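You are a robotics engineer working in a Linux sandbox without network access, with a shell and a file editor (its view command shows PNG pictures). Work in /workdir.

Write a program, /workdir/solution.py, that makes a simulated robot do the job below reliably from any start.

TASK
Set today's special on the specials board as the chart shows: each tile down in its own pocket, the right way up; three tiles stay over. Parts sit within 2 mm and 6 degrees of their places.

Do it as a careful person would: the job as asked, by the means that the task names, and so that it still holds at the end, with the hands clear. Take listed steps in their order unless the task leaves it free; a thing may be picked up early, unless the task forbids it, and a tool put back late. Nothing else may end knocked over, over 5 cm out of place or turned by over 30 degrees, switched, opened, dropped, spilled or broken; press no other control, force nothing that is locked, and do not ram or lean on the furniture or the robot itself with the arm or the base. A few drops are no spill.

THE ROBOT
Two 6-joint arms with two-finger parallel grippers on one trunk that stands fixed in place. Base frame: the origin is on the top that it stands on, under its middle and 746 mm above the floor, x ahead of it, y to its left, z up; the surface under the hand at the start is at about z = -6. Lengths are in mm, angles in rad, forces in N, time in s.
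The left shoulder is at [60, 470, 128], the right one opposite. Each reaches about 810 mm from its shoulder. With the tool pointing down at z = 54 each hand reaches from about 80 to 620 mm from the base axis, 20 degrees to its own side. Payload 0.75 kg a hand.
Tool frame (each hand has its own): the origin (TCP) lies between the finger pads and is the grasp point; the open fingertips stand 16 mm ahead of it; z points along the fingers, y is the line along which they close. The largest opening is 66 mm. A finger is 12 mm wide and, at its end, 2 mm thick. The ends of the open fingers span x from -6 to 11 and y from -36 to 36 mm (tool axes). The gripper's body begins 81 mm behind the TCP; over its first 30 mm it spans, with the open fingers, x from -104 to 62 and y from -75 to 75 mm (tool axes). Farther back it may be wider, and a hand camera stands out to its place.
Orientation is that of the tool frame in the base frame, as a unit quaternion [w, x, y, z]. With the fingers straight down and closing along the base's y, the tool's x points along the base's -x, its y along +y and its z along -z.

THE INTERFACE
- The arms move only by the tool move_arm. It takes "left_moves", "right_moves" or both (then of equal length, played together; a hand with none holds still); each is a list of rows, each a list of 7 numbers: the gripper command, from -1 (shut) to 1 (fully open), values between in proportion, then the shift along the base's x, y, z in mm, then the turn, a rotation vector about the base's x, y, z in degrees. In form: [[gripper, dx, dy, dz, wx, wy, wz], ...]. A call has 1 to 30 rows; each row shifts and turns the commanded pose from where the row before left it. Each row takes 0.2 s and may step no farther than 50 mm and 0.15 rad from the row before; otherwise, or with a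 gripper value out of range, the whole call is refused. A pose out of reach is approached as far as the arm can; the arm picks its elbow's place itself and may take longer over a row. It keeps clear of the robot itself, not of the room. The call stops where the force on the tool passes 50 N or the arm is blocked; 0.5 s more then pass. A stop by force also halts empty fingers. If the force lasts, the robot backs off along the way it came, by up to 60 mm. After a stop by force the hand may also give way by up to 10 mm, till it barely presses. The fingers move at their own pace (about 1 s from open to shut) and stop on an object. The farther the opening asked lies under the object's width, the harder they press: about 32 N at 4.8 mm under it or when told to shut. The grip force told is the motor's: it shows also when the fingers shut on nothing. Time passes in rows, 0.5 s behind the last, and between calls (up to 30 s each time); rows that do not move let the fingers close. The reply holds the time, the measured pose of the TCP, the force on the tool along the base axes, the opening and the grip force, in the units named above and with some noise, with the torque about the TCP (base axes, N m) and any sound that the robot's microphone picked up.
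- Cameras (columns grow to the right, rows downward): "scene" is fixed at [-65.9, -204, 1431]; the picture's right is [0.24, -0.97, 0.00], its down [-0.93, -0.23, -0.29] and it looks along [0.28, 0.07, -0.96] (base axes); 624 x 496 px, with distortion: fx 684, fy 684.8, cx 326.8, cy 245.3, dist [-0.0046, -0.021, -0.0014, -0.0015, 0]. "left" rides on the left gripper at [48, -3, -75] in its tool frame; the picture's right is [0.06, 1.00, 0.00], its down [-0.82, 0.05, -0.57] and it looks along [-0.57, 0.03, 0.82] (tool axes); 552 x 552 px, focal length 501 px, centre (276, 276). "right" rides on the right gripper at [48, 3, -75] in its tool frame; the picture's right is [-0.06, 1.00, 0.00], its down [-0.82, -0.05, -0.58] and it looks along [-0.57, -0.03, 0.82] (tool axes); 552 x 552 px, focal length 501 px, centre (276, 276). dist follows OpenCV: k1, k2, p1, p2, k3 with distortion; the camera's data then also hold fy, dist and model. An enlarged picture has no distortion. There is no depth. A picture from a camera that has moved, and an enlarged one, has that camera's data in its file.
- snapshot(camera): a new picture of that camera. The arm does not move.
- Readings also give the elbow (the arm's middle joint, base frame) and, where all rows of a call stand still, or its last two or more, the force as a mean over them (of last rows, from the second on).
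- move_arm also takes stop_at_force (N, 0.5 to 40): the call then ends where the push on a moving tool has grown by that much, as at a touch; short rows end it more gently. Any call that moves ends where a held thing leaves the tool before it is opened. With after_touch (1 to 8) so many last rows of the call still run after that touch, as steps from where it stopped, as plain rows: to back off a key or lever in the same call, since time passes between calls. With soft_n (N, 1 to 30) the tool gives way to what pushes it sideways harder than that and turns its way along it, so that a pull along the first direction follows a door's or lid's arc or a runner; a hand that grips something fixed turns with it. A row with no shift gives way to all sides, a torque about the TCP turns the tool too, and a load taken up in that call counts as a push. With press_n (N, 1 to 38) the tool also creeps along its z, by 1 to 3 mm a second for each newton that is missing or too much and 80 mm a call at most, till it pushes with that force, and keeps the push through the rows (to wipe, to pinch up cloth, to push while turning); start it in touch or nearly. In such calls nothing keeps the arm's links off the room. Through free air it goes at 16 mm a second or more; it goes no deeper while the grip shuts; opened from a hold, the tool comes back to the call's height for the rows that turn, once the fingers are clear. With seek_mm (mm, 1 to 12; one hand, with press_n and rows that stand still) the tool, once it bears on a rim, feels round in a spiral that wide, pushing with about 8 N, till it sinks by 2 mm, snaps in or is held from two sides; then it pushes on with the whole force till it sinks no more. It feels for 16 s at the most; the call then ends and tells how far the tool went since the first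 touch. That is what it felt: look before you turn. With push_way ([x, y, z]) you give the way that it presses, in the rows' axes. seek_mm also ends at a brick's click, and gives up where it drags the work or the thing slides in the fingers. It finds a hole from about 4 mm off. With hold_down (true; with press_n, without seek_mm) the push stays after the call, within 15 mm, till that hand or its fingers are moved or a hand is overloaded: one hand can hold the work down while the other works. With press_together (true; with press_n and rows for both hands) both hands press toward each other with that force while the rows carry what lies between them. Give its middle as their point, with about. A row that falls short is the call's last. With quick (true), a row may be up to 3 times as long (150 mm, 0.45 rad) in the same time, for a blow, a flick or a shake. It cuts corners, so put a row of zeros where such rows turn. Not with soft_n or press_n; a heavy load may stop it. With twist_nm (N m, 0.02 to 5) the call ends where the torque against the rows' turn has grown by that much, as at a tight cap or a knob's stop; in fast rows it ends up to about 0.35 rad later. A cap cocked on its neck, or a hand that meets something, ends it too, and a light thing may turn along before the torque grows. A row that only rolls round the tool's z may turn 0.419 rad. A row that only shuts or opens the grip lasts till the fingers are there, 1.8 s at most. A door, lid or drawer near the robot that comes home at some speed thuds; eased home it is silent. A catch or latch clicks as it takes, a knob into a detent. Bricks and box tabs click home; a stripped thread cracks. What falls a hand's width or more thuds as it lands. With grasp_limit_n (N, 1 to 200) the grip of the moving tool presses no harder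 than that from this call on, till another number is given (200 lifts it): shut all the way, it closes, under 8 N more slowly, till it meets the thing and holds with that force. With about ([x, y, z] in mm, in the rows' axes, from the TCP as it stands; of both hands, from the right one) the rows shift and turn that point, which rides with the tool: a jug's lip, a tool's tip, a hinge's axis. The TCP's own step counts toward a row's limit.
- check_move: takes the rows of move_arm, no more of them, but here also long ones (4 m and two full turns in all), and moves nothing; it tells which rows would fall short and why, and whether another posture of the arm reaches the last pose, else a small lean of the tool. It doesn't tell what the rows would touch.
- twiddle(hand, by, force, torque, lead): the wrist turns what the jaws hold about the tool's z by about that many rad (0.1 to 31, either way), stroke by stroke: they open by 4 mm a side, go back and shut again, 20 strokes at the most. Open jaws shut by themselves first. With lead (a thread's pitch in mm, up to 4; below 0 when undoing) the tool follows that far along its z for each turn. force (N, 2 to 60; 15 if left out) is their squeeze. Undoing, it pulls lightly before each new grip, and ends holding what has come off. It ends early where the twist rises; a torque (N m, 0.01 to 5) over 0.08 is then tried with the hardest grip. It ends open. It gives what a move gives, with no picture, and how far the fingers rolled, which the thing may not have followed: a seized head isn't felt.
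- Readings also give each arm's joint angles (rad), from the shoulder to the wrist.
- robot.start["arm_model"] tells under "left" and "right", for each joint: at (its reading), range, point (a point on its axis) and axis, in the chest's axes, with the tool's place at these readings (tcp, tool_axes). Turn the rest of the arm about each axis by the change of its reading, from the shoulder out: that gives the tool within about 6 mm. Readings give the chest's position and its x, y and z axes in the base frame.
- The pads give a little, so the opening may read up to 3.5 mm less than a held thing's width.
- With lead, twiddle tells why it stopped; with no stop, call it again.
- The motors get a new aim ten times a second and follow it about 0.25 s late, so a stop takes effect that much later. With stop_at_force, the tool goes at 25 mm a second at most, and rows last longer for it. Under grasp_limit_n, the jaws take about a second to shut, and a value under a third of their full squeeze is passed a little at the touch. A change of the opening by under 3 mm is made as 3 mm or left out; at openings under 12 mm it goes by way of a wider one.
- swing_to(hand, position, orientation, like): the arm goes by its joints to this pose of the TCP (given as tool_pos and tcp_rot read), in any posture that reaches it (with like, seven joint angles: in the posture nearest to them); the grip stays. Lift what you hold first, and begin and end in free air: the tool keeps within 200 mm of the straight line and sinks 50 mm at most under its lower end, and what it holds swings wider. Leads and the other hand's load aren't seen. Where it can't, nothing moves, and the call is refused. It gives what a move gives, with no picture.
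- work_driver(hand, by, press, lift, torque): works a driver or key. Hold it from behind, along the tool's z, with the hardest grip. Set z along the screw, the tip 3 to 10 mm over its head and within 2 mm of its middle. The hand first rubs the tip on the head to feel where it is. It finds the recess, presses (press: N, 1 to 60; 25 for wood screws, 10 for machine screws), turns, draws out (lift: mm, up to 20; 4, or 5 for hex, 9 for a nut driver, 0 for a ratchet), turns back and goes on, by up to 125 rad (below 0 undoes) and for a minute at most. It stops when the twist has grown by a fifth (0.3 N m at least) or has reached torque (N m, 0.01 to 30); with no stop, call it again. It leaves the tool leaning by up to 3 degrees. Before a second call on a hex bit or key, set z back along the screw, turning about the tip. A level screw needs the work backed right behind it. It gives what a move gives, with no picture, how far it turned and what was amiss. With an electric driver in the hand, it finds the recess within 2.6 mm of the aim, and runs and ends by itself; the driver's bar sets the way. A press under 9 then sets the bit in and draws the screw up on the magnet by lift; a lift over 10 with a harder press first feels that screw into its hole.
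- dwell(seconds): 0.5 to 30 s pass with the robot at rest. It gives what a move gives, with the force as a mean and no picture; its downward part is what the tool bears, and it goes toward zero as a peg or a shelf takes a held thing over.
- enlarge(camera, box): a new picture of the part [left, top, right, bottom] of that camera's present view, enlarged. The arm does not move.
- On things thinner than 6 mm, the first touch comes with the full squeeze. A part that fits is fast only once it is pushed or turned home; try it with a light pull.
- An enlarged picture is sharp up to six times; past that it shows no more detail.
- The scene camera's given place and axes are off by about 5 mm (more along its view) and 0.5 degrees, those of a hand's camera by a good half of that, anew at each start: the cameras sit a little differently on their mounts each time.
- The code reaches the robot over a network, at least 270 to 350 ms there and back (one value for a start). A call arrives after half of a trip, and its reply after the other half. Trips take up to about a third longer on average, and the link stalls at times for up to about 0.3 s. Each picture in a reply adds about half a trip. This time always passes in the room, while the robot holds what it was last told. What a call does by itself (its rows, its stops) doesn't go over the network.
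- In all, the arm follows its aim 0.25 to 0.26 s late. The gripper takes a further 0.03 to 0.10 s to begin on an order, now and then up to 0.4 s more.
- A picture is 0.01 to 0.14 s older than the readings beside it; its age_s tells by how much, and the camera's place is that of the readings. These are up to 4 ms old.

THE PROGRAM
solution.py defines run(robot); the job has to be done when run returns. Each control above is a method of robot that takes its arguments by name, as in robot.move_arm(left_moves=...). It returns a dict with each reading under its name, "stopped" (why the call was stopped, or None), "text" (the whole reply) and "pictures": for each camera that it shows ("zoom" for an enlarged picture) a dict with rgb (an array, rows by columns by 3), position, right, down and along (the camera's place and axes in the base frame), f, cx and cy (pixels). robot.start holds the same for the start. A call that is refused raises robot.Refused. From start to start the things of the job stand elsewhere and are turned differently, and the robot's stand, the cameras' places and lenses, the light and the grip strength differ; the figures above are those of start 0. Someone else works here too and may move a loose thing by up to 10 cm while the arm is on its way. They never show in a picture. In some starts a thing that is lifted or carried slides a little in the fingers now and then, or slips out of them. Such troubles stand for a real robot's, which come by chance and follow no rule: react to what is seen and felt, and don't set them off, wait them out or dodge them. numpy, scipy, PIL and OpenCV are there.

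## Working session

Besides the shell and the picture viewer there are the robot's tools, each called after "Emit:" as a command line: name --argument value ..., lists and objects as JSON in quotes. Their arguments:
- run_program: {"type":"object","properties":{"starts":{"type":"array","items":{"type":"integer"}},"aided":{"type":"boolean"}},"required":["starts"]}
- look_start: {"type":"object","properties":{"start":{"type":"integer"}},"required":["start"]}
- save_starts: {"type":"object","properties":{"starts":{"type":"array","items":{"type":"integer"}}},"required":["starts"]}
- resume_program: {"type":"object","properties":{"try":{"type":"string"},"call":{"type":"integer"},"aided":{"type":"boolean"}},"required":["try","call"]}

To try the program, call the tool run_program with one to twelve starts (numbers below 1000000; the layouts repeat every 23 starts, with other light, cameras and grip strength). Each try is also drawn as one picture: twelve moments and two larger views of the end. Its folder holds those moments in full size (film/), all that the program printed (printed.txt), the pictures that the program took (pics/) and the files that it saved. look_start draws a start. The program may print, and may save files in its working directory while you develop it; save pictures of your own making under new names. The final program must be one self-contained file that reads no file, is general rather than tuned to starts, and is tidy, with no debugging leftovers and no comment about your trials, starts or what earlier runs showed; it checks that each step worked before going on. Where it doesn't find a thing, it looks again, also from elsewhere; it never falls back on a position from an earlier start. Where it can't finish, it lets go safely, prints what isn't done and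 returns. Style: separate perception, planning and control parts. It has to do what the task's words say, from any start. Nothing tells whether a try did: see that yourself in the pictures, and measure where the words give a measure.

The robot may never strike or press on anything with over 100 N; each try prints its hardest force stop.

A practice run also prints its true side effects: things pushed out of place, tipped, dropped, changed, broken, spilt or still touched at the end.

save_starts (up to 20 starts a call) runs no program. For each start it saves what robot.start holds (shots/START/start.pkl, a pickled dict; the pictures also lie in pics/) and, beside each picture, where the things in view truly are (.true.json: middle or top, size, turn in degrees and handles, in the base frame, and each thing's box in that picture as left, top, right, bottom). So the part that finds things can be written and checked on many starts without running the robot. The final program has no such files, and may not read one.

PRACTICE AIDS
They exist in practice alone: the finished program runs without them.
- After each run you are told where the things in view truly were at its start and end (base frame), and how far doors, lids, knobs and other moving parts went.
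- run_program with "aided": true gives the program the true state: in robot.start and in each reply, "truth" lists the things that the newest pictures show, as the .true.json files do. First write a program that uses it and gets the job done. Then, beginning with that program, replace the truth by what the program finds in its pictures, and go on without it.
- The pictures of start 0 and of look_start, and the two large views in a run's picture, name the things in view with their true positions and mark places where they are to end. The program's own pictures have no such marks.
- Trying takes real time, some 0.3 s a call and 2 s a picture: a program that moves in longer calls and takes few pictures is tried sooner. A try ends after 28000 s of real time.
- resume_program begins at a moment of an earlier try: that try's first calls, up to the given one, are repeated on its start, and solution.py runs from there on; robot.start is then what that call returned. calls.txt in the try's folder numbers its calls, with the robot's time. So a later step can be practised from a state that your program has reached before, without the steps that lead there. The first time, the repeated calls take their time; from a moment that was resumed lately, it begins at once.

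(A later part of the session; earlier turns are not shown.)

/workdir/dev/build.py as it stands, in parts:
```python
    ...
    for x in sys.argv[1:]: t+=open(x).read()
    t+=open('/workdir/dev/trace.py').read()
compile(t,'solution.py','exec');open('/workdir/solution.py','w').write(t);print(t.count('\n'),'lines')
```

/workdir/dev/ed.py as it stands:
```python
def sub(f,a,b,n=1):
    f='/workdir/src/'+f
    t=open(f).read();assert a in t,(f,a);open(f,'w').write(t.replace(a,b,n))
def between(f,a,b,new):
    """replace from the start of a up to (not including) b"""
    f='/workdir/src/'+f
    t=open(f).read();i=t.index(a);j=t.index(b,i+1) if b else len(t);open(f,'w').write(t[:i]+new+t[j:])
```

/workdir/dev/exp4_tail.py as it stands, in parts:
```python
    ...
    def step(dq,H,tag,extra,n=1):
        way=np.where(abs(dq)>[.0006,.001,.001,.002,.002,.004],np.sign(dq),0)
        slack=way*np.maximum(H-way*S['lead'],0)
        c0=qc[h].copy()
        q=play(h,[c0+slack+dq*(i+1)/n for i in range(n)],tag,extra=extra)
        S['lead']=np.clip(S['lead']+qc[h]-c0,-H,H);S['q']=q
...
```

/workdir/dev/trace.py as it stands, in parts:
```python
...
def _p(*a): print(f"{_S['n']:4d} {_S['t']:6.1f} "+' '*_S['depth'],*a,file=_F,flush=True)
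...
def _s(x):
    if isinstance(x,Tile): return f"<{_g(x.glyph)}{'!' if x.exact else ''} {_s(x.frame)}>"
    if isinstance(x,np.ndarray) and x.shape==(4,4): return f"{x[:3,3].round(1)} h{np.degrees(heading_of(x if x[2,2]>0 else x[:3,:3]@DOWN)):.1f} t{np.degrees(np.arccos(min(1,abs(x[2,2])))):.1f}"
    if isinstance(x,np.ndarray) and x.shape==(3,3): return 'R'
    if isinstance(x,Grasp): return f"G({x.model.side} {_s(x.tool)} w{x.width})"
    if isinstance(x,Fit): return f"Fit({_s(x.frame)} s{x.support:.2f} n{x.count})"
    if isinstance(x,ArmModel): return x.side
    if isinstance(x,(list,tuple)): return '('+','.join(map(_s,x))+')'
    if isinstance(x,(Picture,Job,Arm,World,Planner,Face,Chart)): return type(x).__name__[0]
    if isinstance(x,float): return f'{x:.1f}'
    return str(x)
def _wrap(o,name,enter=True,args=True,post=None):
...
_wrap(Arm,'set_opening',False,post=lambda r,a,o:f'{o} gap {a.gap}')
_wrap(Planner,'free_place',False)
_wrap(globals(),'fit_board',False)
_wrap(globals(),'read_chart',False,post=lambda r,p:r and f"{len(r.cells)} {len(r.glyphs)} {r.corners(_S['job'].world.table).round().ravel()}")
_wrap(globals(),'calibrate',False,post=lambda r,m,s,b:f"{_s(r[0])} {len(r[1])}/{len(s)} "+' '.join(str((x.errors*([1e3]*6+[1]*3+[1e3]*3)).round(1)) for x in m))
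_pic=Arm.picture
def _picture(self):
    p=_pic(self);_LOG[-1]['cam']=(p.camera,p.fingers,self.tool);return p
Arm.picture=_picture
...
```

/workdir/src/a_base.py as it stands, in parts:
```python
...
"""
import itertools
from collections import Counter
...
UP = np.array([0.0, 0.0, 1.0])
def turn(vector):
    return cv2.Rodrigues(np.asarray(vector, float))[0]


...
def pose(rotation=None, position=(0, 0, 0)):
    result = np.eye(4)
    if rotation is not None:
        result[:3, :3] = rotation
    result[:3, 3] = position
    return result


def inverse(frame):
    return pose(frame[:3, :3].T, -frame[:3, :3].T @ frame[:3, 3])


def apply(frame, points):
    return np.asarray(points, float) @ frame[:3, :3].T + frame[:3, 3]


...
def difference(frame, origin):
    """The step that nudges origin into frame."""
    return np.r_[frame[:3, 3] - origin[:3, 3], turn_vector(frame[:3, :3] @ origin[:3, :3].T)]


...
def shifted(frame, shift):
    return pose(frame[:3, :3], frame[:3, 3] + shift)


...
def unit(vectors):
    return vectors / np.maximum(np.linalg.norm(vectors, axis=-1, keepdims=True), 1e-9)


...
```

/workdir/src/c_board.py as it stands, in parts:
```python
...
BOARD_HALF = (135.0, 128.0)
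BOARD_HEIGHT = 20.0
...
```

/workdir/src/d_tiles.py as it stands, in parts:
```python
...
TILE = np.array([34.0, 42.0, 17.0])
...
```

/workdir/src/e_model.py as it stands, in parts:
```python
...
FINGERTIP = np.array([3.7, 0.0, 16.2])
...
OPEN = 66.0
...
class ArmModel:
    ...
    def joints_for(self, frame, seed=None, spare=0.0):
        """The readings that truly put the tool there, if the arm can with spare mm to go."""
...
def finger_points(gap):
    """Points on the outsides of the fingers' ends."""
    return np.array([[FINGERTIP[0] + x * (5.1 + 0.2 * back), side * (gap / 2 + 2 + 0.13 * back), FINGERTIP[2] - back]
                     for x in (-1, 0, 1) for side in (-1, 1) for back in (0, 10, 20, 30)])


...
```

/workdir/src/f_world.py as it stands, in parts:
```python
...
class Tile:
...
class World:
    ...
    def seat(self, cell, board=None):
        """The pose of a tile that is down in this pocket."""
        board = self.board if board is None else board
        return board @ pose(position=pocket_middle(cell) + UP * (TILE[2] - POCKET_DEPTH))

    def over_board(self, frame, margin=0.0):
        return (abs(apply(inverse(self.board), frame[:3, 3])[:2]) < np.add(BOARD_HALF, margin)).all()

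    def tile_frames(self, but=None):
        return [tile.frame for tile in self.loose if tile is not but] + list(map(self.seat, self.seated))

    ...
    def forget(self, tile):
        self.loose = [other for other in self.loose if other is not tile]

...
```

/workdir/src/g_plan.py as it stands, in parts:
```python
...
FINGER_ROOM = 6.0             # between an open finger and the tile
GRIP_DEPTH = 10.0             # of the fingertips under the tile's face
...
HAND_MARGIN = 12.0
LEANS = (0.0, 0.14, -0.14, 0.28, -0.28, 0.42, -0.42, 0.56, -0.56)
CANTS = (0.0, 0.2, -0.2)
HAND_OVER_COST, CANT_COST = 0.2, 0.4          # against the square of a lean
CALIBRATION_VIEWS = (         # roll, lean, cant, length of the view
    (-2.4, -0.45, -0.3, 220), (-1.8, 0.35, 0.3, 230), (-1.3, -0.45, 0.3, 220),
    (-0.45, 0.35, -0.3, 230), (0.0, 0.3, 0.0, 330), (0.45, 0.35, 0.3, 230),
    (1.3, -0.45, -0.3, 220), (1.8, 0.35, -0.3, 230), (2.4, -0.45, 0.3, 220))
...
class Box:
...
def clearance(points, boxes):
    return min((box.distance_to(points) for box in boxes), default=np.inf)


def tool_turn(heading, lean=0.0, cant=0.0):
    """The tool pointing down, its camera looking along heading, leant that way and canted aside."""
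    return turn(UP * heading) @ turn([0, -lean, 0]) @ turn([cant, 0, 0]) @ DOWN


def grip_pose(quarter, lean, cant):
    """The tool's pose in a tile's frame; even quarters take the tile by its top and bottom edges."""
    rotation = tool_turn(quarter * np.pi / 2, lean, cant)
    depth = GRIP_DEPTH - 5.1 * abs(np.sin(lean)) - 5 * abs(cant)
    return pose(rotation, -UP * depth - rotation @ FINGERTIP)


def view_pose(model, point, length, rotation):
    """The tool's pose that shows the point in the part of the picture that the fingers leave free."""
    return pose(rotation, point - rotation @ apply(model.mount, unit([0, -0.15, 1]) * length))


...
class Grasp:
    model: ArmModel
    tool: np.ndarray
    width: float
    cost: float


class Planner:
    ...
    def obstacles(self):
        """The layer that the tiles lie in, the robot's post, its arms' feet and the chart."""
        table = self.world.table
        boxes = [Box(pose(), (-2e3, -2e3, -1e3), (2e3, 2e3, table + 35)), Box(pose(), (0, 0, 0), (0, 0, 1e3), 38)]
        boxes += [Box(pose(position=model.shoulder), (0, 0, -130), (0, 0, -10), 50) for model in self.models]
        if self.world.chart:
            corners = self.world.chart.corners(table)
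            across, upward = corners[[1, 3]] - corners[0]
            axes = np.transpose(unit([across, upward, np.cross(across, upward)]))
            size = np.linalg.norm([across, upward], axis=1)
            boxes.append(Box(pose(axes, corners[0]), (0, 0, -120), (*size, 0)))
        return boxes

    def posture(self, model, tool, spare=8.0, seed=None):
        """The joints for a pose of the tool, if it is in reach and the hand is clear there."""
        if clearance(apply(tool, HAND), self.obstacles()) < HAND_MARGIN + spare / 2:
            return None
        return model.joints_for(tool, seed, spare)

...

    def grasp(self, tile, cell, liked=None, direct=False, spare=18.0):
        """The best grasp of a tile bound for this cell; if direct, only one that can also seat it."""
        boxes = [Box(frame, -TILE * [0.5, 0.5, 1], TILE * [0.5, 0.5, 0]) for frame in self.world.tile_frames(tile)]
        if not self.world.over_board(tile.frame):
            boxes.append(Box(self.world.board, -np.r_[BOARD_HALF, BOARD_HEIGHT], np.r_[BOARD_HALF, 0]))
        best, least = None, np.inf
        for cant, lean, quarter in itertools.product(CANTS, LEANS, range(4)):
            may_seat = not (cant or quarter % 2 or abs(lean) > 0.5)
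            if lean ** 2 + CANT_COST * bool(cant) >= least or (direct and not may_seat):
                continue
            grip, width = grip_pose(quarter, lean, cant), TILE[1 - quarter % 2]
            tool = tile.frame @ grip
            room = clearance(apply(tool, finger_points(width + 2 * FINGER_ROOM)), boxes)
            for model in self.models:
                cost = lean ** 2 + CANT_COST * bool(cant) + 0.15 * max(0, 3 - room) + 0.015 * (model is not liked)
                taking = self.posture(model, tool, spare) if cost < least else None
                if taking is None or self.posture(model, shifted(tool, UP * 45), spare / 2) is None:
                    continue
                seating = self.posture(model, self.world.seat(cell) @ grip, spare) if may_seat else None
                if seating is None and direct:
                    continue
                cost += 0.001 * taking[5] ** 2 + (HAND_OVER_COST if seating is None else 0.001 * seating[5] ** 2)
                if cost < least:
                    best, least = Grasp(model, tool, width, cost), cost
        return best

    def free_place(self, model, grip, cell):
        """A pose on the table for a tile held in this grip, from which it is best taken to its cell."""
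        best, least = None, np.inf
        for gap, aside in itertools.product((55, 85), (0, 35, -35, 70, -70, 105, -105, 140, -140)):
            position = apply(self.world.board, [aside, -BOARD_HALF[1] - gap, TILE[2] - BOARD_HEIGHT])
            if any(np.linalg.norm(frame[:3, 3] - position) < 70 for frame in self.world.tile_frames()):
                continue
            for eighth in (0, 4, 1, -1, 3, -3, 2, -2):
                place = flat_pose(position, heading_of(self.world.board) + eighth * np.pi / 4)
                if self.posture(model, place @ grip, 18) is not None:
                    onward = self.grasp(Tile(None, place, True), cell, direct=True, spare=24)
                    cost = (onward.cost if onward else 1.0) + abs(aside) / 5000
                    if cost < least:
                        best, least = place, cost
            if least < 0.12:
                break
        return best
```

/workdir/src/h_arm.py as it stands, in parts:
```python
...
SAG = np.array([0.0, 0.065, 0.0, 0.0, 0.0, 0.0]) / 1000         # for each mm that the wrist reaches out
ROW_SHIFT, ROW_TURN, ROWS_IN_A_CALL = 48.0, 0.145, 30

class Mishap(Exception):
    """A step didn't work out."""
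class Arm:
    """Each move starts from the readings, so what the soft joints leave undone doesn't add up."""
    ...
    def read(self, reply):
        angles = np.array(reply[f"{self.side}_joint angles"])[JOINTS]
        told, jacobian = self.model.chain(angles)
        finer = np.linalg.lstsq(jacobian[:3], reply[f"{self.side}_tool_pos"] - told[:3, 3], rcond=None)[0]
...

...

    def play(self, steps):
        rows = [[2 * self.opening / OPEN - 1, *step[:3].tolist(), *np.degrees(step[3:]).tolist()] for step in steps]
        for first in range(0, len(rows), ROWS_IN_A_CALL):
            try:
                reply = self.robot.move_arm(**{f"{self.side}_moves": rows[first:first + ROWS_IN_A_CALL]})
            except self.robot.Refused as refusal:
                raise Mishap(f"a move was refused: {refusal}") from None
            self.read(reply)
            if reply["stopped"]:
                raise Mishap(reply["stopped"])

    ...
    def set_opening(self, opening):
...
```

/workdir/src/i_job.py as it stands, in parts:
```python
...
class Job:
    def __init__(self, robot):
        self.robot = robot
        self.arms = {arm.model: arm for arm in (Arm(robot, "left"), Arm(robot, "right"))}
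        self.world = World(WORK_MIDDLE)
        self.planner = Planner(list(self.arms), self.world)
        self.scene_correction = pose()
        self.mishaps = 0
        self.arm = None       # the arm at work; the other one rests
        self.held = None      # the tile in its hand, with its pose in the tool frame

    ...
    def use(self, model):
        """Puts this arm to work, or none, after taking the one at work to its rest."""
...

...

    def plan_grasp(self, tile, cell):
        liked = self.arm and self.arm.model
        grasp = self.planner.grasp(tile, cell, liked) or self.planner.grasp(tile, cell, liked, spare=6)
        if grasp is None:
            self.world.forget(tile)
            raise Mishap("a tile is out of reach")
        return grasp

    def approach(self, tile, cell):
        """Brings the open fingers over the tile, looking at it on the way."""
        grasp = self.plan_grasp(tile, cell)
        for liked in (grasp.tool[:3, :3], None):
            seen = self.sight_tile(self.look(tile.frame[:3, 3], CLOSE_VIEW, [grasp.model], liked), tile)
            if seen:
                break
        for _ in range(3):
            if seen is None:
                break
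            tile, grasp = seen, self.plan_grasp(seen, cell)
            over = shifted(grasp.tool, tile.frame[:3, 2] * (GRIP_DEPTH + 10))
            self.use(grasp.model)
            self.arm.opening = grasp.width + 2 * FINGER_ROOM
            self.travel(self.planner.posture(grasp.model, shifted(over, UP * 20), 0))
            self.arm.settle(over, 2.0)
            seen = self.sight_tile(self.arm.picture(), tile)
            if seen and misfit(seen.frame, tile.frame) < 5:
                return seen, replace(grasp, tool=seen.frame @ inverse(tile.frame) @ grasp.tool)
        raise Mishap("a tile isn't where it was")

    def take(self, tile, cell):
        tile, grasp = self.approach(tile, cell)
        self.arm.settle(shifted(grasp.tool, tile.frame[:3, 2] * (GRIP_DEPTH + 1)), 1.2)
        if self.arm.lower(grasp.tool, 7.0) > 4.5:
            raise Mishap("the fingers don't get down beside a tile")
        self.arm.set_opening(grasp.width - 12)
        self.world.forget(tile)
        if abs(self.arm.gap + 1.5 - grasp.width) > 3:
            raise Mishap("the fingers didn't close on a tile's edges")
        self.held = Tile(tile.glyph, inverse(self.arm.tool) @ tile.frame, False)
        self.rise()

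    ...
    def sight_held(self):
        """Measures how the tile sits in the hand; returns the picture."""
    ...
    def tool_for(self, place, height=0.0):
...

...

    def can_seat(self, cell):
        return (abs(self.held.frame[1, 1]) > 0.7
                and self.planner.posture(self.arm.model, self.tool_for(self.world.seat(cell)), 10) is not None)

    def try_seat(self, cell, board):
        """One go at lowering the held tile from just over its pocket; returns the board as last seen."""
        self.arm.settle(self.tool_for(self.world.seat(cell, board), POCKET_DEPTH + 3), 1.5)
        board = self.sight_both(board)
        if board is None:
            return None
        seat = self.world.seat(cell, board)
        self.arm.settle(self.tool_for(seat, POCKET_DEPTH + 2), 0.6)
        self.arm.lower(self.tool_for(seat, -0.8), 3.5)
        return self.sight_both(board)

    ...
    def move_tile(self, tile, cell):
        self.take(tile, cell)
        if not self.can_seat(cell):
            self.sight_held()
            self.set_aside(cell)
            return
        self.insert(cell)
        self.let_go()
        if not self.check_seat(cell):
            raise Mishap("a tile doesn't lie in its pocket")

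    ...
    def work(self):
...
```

```bash
cd /workdir
cat > /tmp/e.py <<'E'
exec(open('/workdir/dev/ed.py').read())
between('g_plan.py','LEANS = ','CALIBRATION_VIEWS','''LEANS = (0.0, 0.14, -0.14, 0.28, -0.28, 0.42, -0.42, 0.56, -0.56)
GRIP_STYLES = (               # cant, twist, offset from the middle, cost against the square of a lean
    (0.0, 0.0, 0, 0.0), (0.0, 0.0, 8, 0.1), (0.0, 0.0, -8, 0.1), (0.2, 0.0, 0, 0.4), (-0.2, 0.0, 0, 0.4),
    (0.0, 0.4, 4, 0.4), (0.0, 0.4, -4, 0.4), (0.0, -0.4, 4, 0.4), (0.0, -0.4, -4, 0.4))
HAND_OVER_COST = 0.2
''')
between('g_plan.py','def grip_pose','def view_pose','''class Grip:
    """A way to hold a tile; even quarters take it by its top and bottom edges, as seating needs."""

    def __init__(self, quarter, lean, cant, twist, offset, cost):
        heading = quarter * np.pi / 2
        rotation = tool_turn(heading + twist, lean, cant)
        depth = GRIP_DEPTH - 5 * abs(np.sin(lean)) - 5 * abs(cant)
        self.pose = pose(rotation, turn(UP * heading) @ [offset, 0, -depth] - rotation @ FINGERTIP)
        self.width = TILE[1 - quarter % 2]
        self.span = (self.width + 10 * abs(np.sin(twist))) / np.cos(twist)
        self.seats = not (cost or quarter % 2 or abs(lean) > 0.5)
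        self.cost = cost + lean ** 2 + (0 if self.seats else HAND_OVER_COST)


GRIPS = sorted((Grip(quarter, lean, *style) for style in GRIP_STYLES for lean in LEANS for quarter in range(4)),
               key=lambda grip: grip.cost)


''')
sub('g_plan.py',"""    width: float
    cost: float
""","""    grip: Grip
    cost: float
""")
sub('g_plan.py',"(0, 0, -10), 50)","(0, 0, -10), 60)")
between('g_plan.py','    def grasp(','    def free_place','''    def grasps(self, tile, cell, dislike=lambda model, grip: 0.0, spare=18.0):
        """The grasps of a tile bound for this cell, best first."""
        boxes = [Box(frame, -TILE * [0.5, 0.5, 1], TILE * [0.5, 0.5, 0]) for frame in self.world.tile_frames(tile)]
        if not self.world.over_board(tile.frame):
            boxes.append(Box(self.world.board, -np.r_[BOARD_HALF, BOARD_HEIGHT], np.r_[BOARD_HALF, 0]))
        found = []
        for grip in GRIPS:
            while found and found[0].cost <= grip.cost:
                yield found.pop(0)
            tool = tile.frame @ grip.pose
            for model in self.models:
                taking = self.posture(model, tool, spare)
                if taking is None or self.posture(model, shifted(tool, UP * 45), spare / 2) is None:
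                    continue
                room = clearance(apply(tool, finger_points(grip.span + 2 * FINGER_ROOM)), boxes)
                cost = grip.cost + dislike(model, grip) + 0.15 * max(0, 3 - room) + 0.001 * taking[5] ** 2
                if grip.seats:
                    seating = self.posture(model, self.world.seat(cell) @ grip.pose, spare)
                    cost += HAND_OVER_COST if seating is None else 0.001 * seating[5] ** 2
                bisect.insort(found, Grasp(model, tool, grip, cost), key=lambda grasp: grasp.cost)
        yield from found

''')
sub('g_plan.py',"onward = self.grasp(Tile(None, place, True), cell, direct=True, spare=24)","onward = next(self.grasps(Tile(None, place, True), cell, spare=24), None)")
sub('g_plan.py',"def free_place(self, model, grip, cell)","def free_place(self, model, hold, cell)")
sub('g_plan.py',"for a tile held in this grip,","for a tile held like this,")
sub('g_plan.py',"place @ grip, 18","place @ hold, 18")
sub('a_base.py',"import itertools","import bisect\nimport itertools")
sub('h_arm.py','''    def play(self, steps):
        rows = [[2 * self.opening / OPEN - 1, *step[:3].tolist(), *np.degrees(step[3:]).tolist()] for step in steps]
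        for first in range(0, len(rows), ROWS_IN_A_CALL):
            try:
                reply = self.robot.move_arm(**{f"{self.side}_moves": rows[first:first + ROWS_IN_A_CALL]})
''','''    def rows(self, steps):
        gripper = 2 * self.opening / OPEN - 1
        return {f"{self.side}_moves": [np.r_[gripper, step[:3], np.degrees(step[3:])].tolist() for step in steps]}

    def clears_foot(self, tool, spare):
        """Whether the robot, which keeps the hand off the arm's foot, lets it come down to this pose."""
        outward = (tool[:3, 3] - self.model.shoulder) * [1, 1, 0]
        if np.linalg.norm(outward) > FOOT_ZONE:
            return True
        stops = [self.model.joints_for(shifted(tool, unit(outward) * out + UP * up))
                 for out, up in ((110, 100), (-spare, 45), (-spare, 20), (-spare, -2))]
        if any(joints is None for joints in stops):
            return False
        commands = map(self.command_for, [*np.linspace(self.joints, stops[0], 4), *stops[1:]])
        steps = [difference(command, before) for before, command in itertools.pairwise(commands)]
        return "fall short" not in self.robot.check_move(**self.rows(steps))["text"]

    def play(self, steps):
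        for first in range(0, len(steps), ROWS_IN_A_CALL):
            try:
                reply = self.robot.move_arm(**self.rows(steps[first:first + ROWS_IN_A_CALL]))
''')
sub('h_arm.py','ROW_SHIFT, ROW_TURN,','FOOT_ZONE = 240.0\nROW_SHIFT, ROW_TURN,')
between('i_job.py','    def plan_grasp','    def approach','''    def plan_grasp(self, tile, cell):
        """Chooses a grasp and puts its arm to work."""
        def dislike(model, grip):
            return 0.015 * (self.arms[model] is not self.arm) + 0.12 * self.bad_grips[cell, grip]

        for spare in (18, 6):
            for grasp in self.planner.grasps(tile, cell, dislike, spare):
                self.use(grasp.model)
                if self.arm.clears_foot(grasp.tool, spare / 4):
                    return grasp
        self.world.forget(tile)
        raise Mishap("a tile is out of reach")

''')
sub('i_job.py',"""            self.use(grasp.model)
            self.arm.opening = grasp.width + 2 * FINGER_ROOM
""","""            self.bad_grips[cell, grasp.grip] += 1           # till it has proved good
            self.arm.opening = grasp.grip.span + 2 * FINGER_ROOM
""")
sub('i_job.py',"self.arm.set_opening(grasp.width - 12)","self.arm.set_opening(grasp.grip.width - 12)")
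sub('i_job.py',"if abs(self.arm.gap + 1.5 - grasp.width) > 3:","if not grasp.grip.width - 4.5 < self.arm.gap < grasp.grip.span + 1.5:")
sub('i_job.py',"        self.held = Tile(tile.glyph, inverse","        self.bad_grips[cell, grasp.grip] = 0\n        self.held = Tile(tile.glyph, inverse")
sub('i_job.py',"        self.mishaps = 0\n","        self.mishaps = 0\n        self.bad_grips = Counter()\n")
sub('i_job.py',"""        self.take(tile, cell)
        if not self.can_seat(cell):
            self.sight_held()
""","""        self.take(tile, cell)
        self.sight_held()
        if not self.can_seat(cell):
""")
between('i_job.py','    def can_seat','    def try_seat','''    def can_seat(self, cell):
        """Whether the tile is held by the middle of its top and bottom edges, and the arm reaches its seat."""
        fingertip = apply(inverse(self.held.frame), FINGERTIP)
        return (abs(self.held.frame[1, 1]) > 0.98 and abs(fingertip[0]) < 7
                and self.planner.posture(self.arm.model, self.tool_for(self.world.seat(cell)), 10) is not None)

''')
t=open('/workdir/dev/trace.py').read()
t=t.replace("w{x.width})","w{x.grip.span:.0f}c{x.cost:.2f})").replace("_wrap(Planner,'free_place',False)","_wrap(Planner,'free_place',False)\n_cf=Arm.clears_foot\ndef _clears(s,t,sp):\n    r=_cf(s,t,sp)\n    if not r:_p('nofoot')\n    return r\nArm.clears_foot=_clears")
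open('/workdir/dev/trace.py','w').write(t)
E
python /tmp/e.py; python dev/build.py; sed -n 1,3p runs/014_start2310/calls.txt | cut -c1-200
```

```text
1749 lines
1 6.7 s move_arm
2 8.3 s move_arm
3 15.1 s move_arm
```

Emit:
run_program --starts '[2308,2309,2310,2315,2318]' --aided true

```text
start 2308: the program ran to its end; ended at 1008 s after 718 calls; force stops 0; side effects: none; picture: runs/017_start2308/film.png
truly, at the start (base frame, mm): specials board middle [405.0, -70.0, 9.0], turned -97.0 degrees; letter tile middle [223.0, 365.0, 13.0], turned 171.0 degrees; letter tile middle [469.0, 224.0, 17.0], turned -103.0 degrees; letter tile middle [261.0, -303.0, 17.0], turned -12.0 degrees; letter tile middle [450.0, -424.0, 17.0], turned -136.0 degrees; letter tile middle [312.0, 176.0, 17.0], turned 167.0 degrees; letter tile middle [468.0, 167.0, 17.0], turned 118.0 degrees; letter tile middle [202.0, 268.0, 13.0], turned -21.0 degrees; letter tile middle [159.0, -375.0, 7.0], turned 26.0 degrees; letter tile middle [426.0, -557.0, 13.0], turned -178.0 degrees; letter tile middle [239.0, 57.0, 7.0], turned 61.0 degrees; letter tile middle [349.0, -392.0, 17.0], turned -95.0 degrees; price tile middle [246.0, -434.0, 17.0], turned 106.0 degrees; price tile middle [426.0, -355.0, 17.0], turned -5.0 degrees; price tile middle [451.0, 302.0, 17.0], turned 114.0 degrees; price tile middle [377.0, 247.0, 17.0], turned 179.0 degrees
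truly, at the end (base frame, mm): specials board middle [405.0, -70.0, 9.0], turned -97.0 degrees; letter tile middle [460.0, 24.0, 22.0], turned -97.0 degrees; letter tile middle [439.0, -135.0, 22.0], turned -97.0 degrees; letter tile middle [448.0, -56.0, 22.0], turned -97.0 degrees; letter tile middle [444.0, -95.0, 22.0], turned -98.0 degrees; letter tile middle [454.0, -16.0, 22.0], turned -98.0 degrees; letter tile middle [393.0, -8.0, 22.0], turned -97.0 degrees; letter tile middle [398.0, 31.0, 22.0], turned -98.0 degrees; letter tile middle [434.0, -174.0, 22.0], turned -97.0 degrees; letter tile middle [383.0, -87.0, 22.0], turned -97.0 degrees; letter tile middle [377.0, -127.0, 22.0], turned -97.0 degrees; letter tile middle [371.0, -167.0, 22.0], turned -97.0 degrees; price tile middle [332.0, 1.0, 22.0], turned -97.0 degrees; price tile middle [326.0, -40.0, 22.0], turned -97.0 degrees; price tile middle [321.0, -79.0, 22.0], turned -98.0 degrees; price tile middle [316.0, -118.0, 22.0], turned -97.0 degrees
The board is set as the chart shows.

start 2309: the program ran to its end; ended at 889 s after 681 calls; force stops 0; side effects: none; picture: runs/017_start2309/film.png
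truly, at the start (base frame, mm): specials board middle [395.0, -17.0, 9.0], turned -88.0 degrees; letter tile middle [527.0, 375.0, 7.0], turned 146.0 degrees; letter tile middle [240.0, -291.0, 17.0], turned -1.0 degrees; letter tile middle [422.0, -369.0, 17.0], turned -131.0 degrees; letter tile middle [380.0, 230.0, 17.0], turned 101.0 degrees; letter tile middle [403.0, 297.0, 17.0], turned -110.0 degrees; letter tile middle [253.0, 320.0, 17.0], turned -27.0 degrees; letter tile middle [172.0, -384.0, 13.0], turned 72.0 degrees; letter tile middle [484.0, -457.0, 17.0], turned -85.0 degrees; letter tile middle [264.0, 236.0, 17.0], turned 2.0 degrees; letter tile middle [344.0, -360.0, 17.0], turned -84.0 degrees; price tile middle [211.0, -511.0, 17.0], turned -155.0 degrees; price tile middle [408.0, -290.0, 17.0], turned -108.0 degrees; price tile middle [516.0, 448.0, 12.0], turned -33.0 degrees; price tile middle [332.0, 332.0, 17.0], turned -173.0 degrees; spare letter tile middle [334.0, -272.0, 17.0], turned -83.0 degrees
truly, at the end (base frame, mm): specials board middle [396.0, -17.0, 9.0], turned -88.0 degrees; letter tile middle [434.0, 84.0, 22.0], turned -88.0 degrees; letter tile middle [436.0, 44.0, 22.0], turned -88.0 degrees; letter tile middle [437.0, 3.0, 22.0], turned -88.0 degrees; letter tile middle [439.0, -36.0, 22.0], turned -88.0 degrees; letter tile middle [440.0, -75.0, 22.0], turned -88.0 degrees; letter tile middle [374.0, 42.0, 22.0], turned -88.0 degrees; letter tile middle [372.0, 82.0, 22.0], turned -88.0 degrees; letter tile middle [442.0, -115.0, 22.0], turned -88.0 degrees; letter tile middle [377.0, -38.0, 22.0], turned -88.0 degrees; letter tile middle [377.0, -77.0, 22.0], turned -88.0 degrees; letter tile middle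 [379.0, -118.0, 22.0], turned -88.0 degrees; price tile middle [312.0, 40.0, 22.0], turned -88.0 degrees; price tile middle [313.0, 0.0, 22.0], turned -88.0 degrees; price tile middle [314.0, -40.0, 22.0], turned -89.0 degrees; price tile middle [316.0, -80.0, 22.0], turned -88.0 degrees
The board is set as the chart shows.

start 2310: the program ran to its end; ended at 336 s after 230 calls; force stops 1, the hardest at 53 N; side effects: sb tile0 is still touched; picture: runs/017_start2310/film.png
truly, at the start (base frame, mm): specials board middle [392.0, -12.0, 9.0], turned -83.0 degrees; letter tile middle [156.0, 374.0, 7.0], turned 165.0 degrees; letter tile middle [445.0, 287.0, 17.0], turned -90.0 degrees; letter tile middle [284.0, -267.0, 17.0], turned -5.0 degrees; letter tile middle [571.0, -370.0, 7.0], turned 103.0 degrees; letter tile middle [395.0, 215.0, 17.0], turned 165.0 degrees; letter tile middle [450.0, 206.0, 17.0], turned 3.0 degrees; letter tile middle [162.0, 252.0, 7.0], turned 54.0 degrees; letter tile middle [276.0, -333.0, 17.0], turned 133.0 degrees; letter tile middle [511.0, -401.0, 17.0], turned -10.0 degrees; letter tile middle [300.0, 178.0, 17.0], turned 6.0 degrees; letter tile middle [384.0, -343.0, 17.0], turned -88.0 degrees; price tile middle [366.0, -514.0, 7.0], turned -19.0 degrees; price tile middle [484.0, -285.0, 17.0], turned 35.0 degrees; price tile middle [409.0, 346.0, 17.0], turned 129.0 degrees; spare letter tile middle [379.0, -254.0, 17.0], turned -86.0 degrees
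truly, at the end (base frame, mm): specials board middle [392.0, -12.0, 9.0], turned -83.0 degrees; letter tile middle [156.0, 376.0, 7.0], turned -172.0 degrees; letter tile middle [426.0, 53.0, 22.0], turned -83.0 degrees; letter tile middle [284.0, -267.0, 17.0], turned -5.0 degrees; letter tile middle [571.0, -370.0, 7.0], turned 103.0 degrees; letter tile middle [210.0, -34.0, 7.0], turned -128.0 degrees; letter tile middle [450.0, 206.0, 17.0], turned 3.0 degrees; letter tile middle [162.0, 252.0, 7.0], turned 54.0 degrees; letter tile middle [276.0, -333.0, 17.0], turned 133.0 degrees; letter tile middle [511.0, -401.0, 17.0], turned -10.0 degrees; letter tile middle [379.0, -74.0, 22.0], turned -83.0 degrees; letter tile middle [384.0, -343.0, 17.0], turned -88.0 degrees; price tile middle [366.0, -514.0, 7.0], turned -19.0 degrees; price tile middle [484.0, -285.0, 17.0], turned 35.0 degrees; price tile middle [313.0, -42.0, 22.0], turned -83.0 degrees; price tile middle [318.0, -82.0, 22.0], turned -83.0 degrees
Stopped: there is no room to put a tile down.
Stopped: stopped in row 1 (left hand): the force on the tool passed its limit at 53 N (the readings are from after the stop); the commanded pose is now the measured one.
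Not done: row 1 pocket 1, row 1 pocket 3, row 1 pocket 4, row 1 pocket 5, row 1 pocket 6, row 2 pocket 1, row 2 pocket 2, row 2 pocket 4, row 2 pocket 6, row 3 pocket 2, row 3 pocket 3

start 2315: the program ran to its end; ended at 901 s after 637 calls; force stops 0; side effects: none; picture: runs/017_start2315/film.png
truly, at the start (base frame, mm): specials board middle [388.0, 44.0, 3.0], turned -81.0 degrees; letter tile middle [201.0, 496.0, 11.0], turned 28.0 degrees; letter tile middle [463.0, 376.0, 11.0], turned -84.0 degrees; letter tile middle [327.0, -224.0, 11.0], turned -6.0 degrees; letter tile middle [574.0, -233.0, 11.0], turned -157.0 degrees; letter tile middle [368.0, 298.0, 11.0], turned 154.0 degrees; letter tile middle [456.0, 318.0, 11.0], turned 52.0 degrees; letter tile middle [189.0, 394.0, 11.0], turned -165.0 degrees; letter tile middle [287.0, -290.0, 11.0], turned -147.0 degrees; letter tile middle [516.0, -319.0, 11.0], turned 61.0 degrees; letter tile middle [210.0, 298.0, 11.0], turned 101.0 degrees; letter tile middle [424.0, -303.0, 11.0], turned -89.0 degrees; price tile middle [326.0, -438.0, 11.0], turned 132.0 degrees; price tile middle [517.0, -171.0, 11.0], turned -88.0 degrees; price tile middle [440.0, 496.0, 11.0], turned 168.0 degrees; price tile middle [331.0, 380.0, 11.0], turned -173.0 degrees
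truly, at the end (base frame, mm): specials board middle [388.0, 44.0, 3.0], turned -81.0 degrees; letter tile middle [415.0, 149.0, 16.0], turned -81.0 degrees; letter tile middle [421.0, 109.0, 16.0], turned -81.0 degrees; letter tile middle [427.0, 70.0, 16.0], turned -81.0 degrees; letter tile middle [432.0, 30.0, 16.0], turned -81.0 degrees; letter tile middle [439.0, -9.0, 16.0], turned -81.0 degrees; letter tile middle [360.0, 99.0, 16.0], turned -81.0 degrees; letter tile middle [352.0, 139.0, 16.0], turned -81.0 degrees; letter tile middle [446.0, -49.0, 16.0], turned -81.0 degrees; letter tile middle [371.0, 21.0, 16.0], turned -81.0 degrees; letter tile middle [378.0, -18.0, 16.0], turned -81.0 degrees; letter tile middle [384.0, -59.0, 16.0], turned -81.0 degrees; price tile middle [298.0, 91.0, 16.0], turned -81.0 degrees; price tile middle [304.0, 50.0, 16.0], turned -81.0 degrees; price tile middle [310.0, 12.0, 16.0], turned -81.0 degrees; price tile middle [317.0, -29.0, 16.0], turned -81.0 degrees
The board is set as the chart shows.

start 2318: the program ran to its end; ended at 918 s after 665 calls; force stops 0; side effects: none; picture: runs/017_start2318/film.png
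truly, at the start (base frame, mm): specials board middle [385.0, 40.0, 8.0], turned -101.0 degrees; letter tile middle [438.0, 521.0, 6.0], turned -164.0 degrees; letter tile middle [633.0, 392.0, 6.0], turned -75.0 degrees; letter tile middle [235.0, -218.0, 16.0], turned -8.0 degrees; letter tile middle [411.0, -323.0, 16.0], turned -105.0 degrees; letter tile middle [438.0, 245.0, 16.0], turned 122.0 degrees; letter tile middle [591.0, 301.0, 16.0], turned -142.0 degrees; letter tile middle [362.0, 415.0, 16.0], turned 39.0 degrees; letter tile middle [207.0, -281.0, 16.0], turned -73.0 degrees; letter tile middle [402.0, -436.0, 16.0], turned -21.0 degrees; letter tile middle [363.0, 261.0, 16.0], turned 71.0 degrees; letter tile middle [329.0, -299.0, 16.0], turned -91.0 degrees; price tile middle [209.0, -452.0, 11.0], turned -88.0 degrees; price tile middle [400.0, -232.0, 16.0], turned 35.0 degrees; price tile middle [516.0, 522.0, 6.0], turned -49.0 degrees; price tile middle [438.0, 354.0, 16.0], turned -178.0 degrees
truly, at the end (base frame, mm): specials board middle [386.0, 40.0, 8.0], turned -101.0 degrees; letter tile middle [445.0, 131.0, 21.0], turned -100.0 degrees; letter tile middle [438.0, 91.0, 21.0], turned -101.0 degrees; letter tile middle [431.0, 52.0, 21.0], turned -100.0 degrees; letter tile middle [423.0, 13.0, 21.0], turned -101.0 degrees; letter tile middle [417.0, -26.0, 21.0], turned -100.0 degrees; letter tile middle [377.0, 102.0, 21.0], turned -101.0 degrees; letter tile middle [385.0, 142.0, 21.0], turned -100.0 degrees; letter tile middle [408.0, -66.0, 21.0], turned -101.0 degrees; letter tile middle [362.0, 24.0, 21.0], turned -101.0 degrees; letter tile middle [356.0, -15.0, 21.0], turned -101.0 degrees; letter tile middle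 [348.0, -55.0, 21.0], turned -101.0 degrees; price tile middle [316.0, 114.0, 21.0], turned -100.0 degrees; price tile middle [310.0, 75.0, 21.0], turned -101.0 degrees; price tile middle [301.0, 35.0, 21.0], turned -101.0 degrees; price tile middle [295.0, -4.0, 21.0], turned -101.0 degrees
The board is set as the chart shows.
```

```bash
cd /workdir; python dev/stats.py 017; grep -c nofoot runs/017*/trace.txt
```

```text
017_start2308 718 1007.9  END real 999 cpu 62 | goes {1: 13, 2: 1, 4: 1} asides 3 checks 15 / 15 refind 1 searches 4
     3 x MISHAP the hand is held off its goal ['515', '530', '545']
     slides [(382, [-1.1, 0.0, 0.8, -4.5, 4.0, -1.7]), (393, [-0.5, 0.4, 1.5, 0.7, -3.7, 0.4]), (626, [0.6, -0.2, -0.4, -2.3, -4.0, -0.4]), (668, [0.6, -0.1, -0.3, -2.2, -4.8, -0.4])]
017_start2309 681  888.9  END real 882 cpu 55 | goes {1: 14, 3: 1} asides 5 checks 15 / 15 refind 0 searches 2
     1 x MISHAP the tile doesn't show in the hand ['636']
     slides [(116, [1.2, -0.1, -0.7, 0.2, -4.6, 0.2]), (177, [0.2, 0.2, 1.5, 0.3, -0.1, 0.6]), (326, [-0.5, 0.1, 2.8, 0.1, -0.8, 0.0]), (329, [-0.7, -0.3, -0.3, -0.4, 6.1, -0.1]), (337, [0.7, 0.2, 0.3, 0.4, -6.1, 0.1]), (354, [-0.7, -0.3, -0.3, -0.4, 6.4, -0.1])]
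     board [(395.0, -17.0, -88.0), (396.0, -17.0, -88.0)]
017_start2310 230  336.3  END real 352 cpu 22 | goes {1: 4} asides 22 checks 4 / 4 refind 0 searches 1
     21 x MISHAP there is no room to put a tile down ['213', '213', '213', '213', '213', '213']
     1 x STOPPED stopped in row 1 (left hand): the force on the tool passed its limit at 53 N (the readings are from after the stop); the commanded pose is now the measu ['230']
     1 x TEXT ['stops so far: 1, the hardest at 53 N', 'stopped in row 1 (left hand): the force on the tool passed its limit at 53 N (the readings are from after the sto ['230']
     1 x MISHAP stopped in row 1 (left hand): the force on the tool passed its limit at 53 N (the readings are from after the stop); the commanded pose is now the measur ['230']
     slides [(114, [0.9, -0.1, 4.2, 0.3, -0.7, -0.7])]
017_start2315 637  900.5  END real 889 cpu 56 | goes {1: 14, 2: 1} asides 4 checks 15 / 15 refind 0 searches 1
     slides [(104, [-1.4, 0.3, 0.7, 0.9, 3.2, 0.5]), (334, [0.9, 0.2, -0.6, 0.1, -4.8, 0.0]), (558, [0.9, -0.1, -0.1, 0.8, -6.6, 0.1])]
017_start2318 665  917.3  END real 895 cpu 56 | goes {1: 15, 0: 1} asides 7 checks 15 / 15 refind 0 searches 1
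     1 x MISHAP the fingers didn't close on a tile's edges ['92']
     1 x MISHAP the hand is held off its goal ['171']
     board [(385.0, 40.0, -101.0), (386.0, 40.0, -101.0)]
runs/017_start2308/trace.txt:1
runs/017_start2309/trace.txt:10
runs/017_start2310/trace.txt:4
runs/017_start2315/trace.txt:5
runs/017_start2318/trace.txt:1
```

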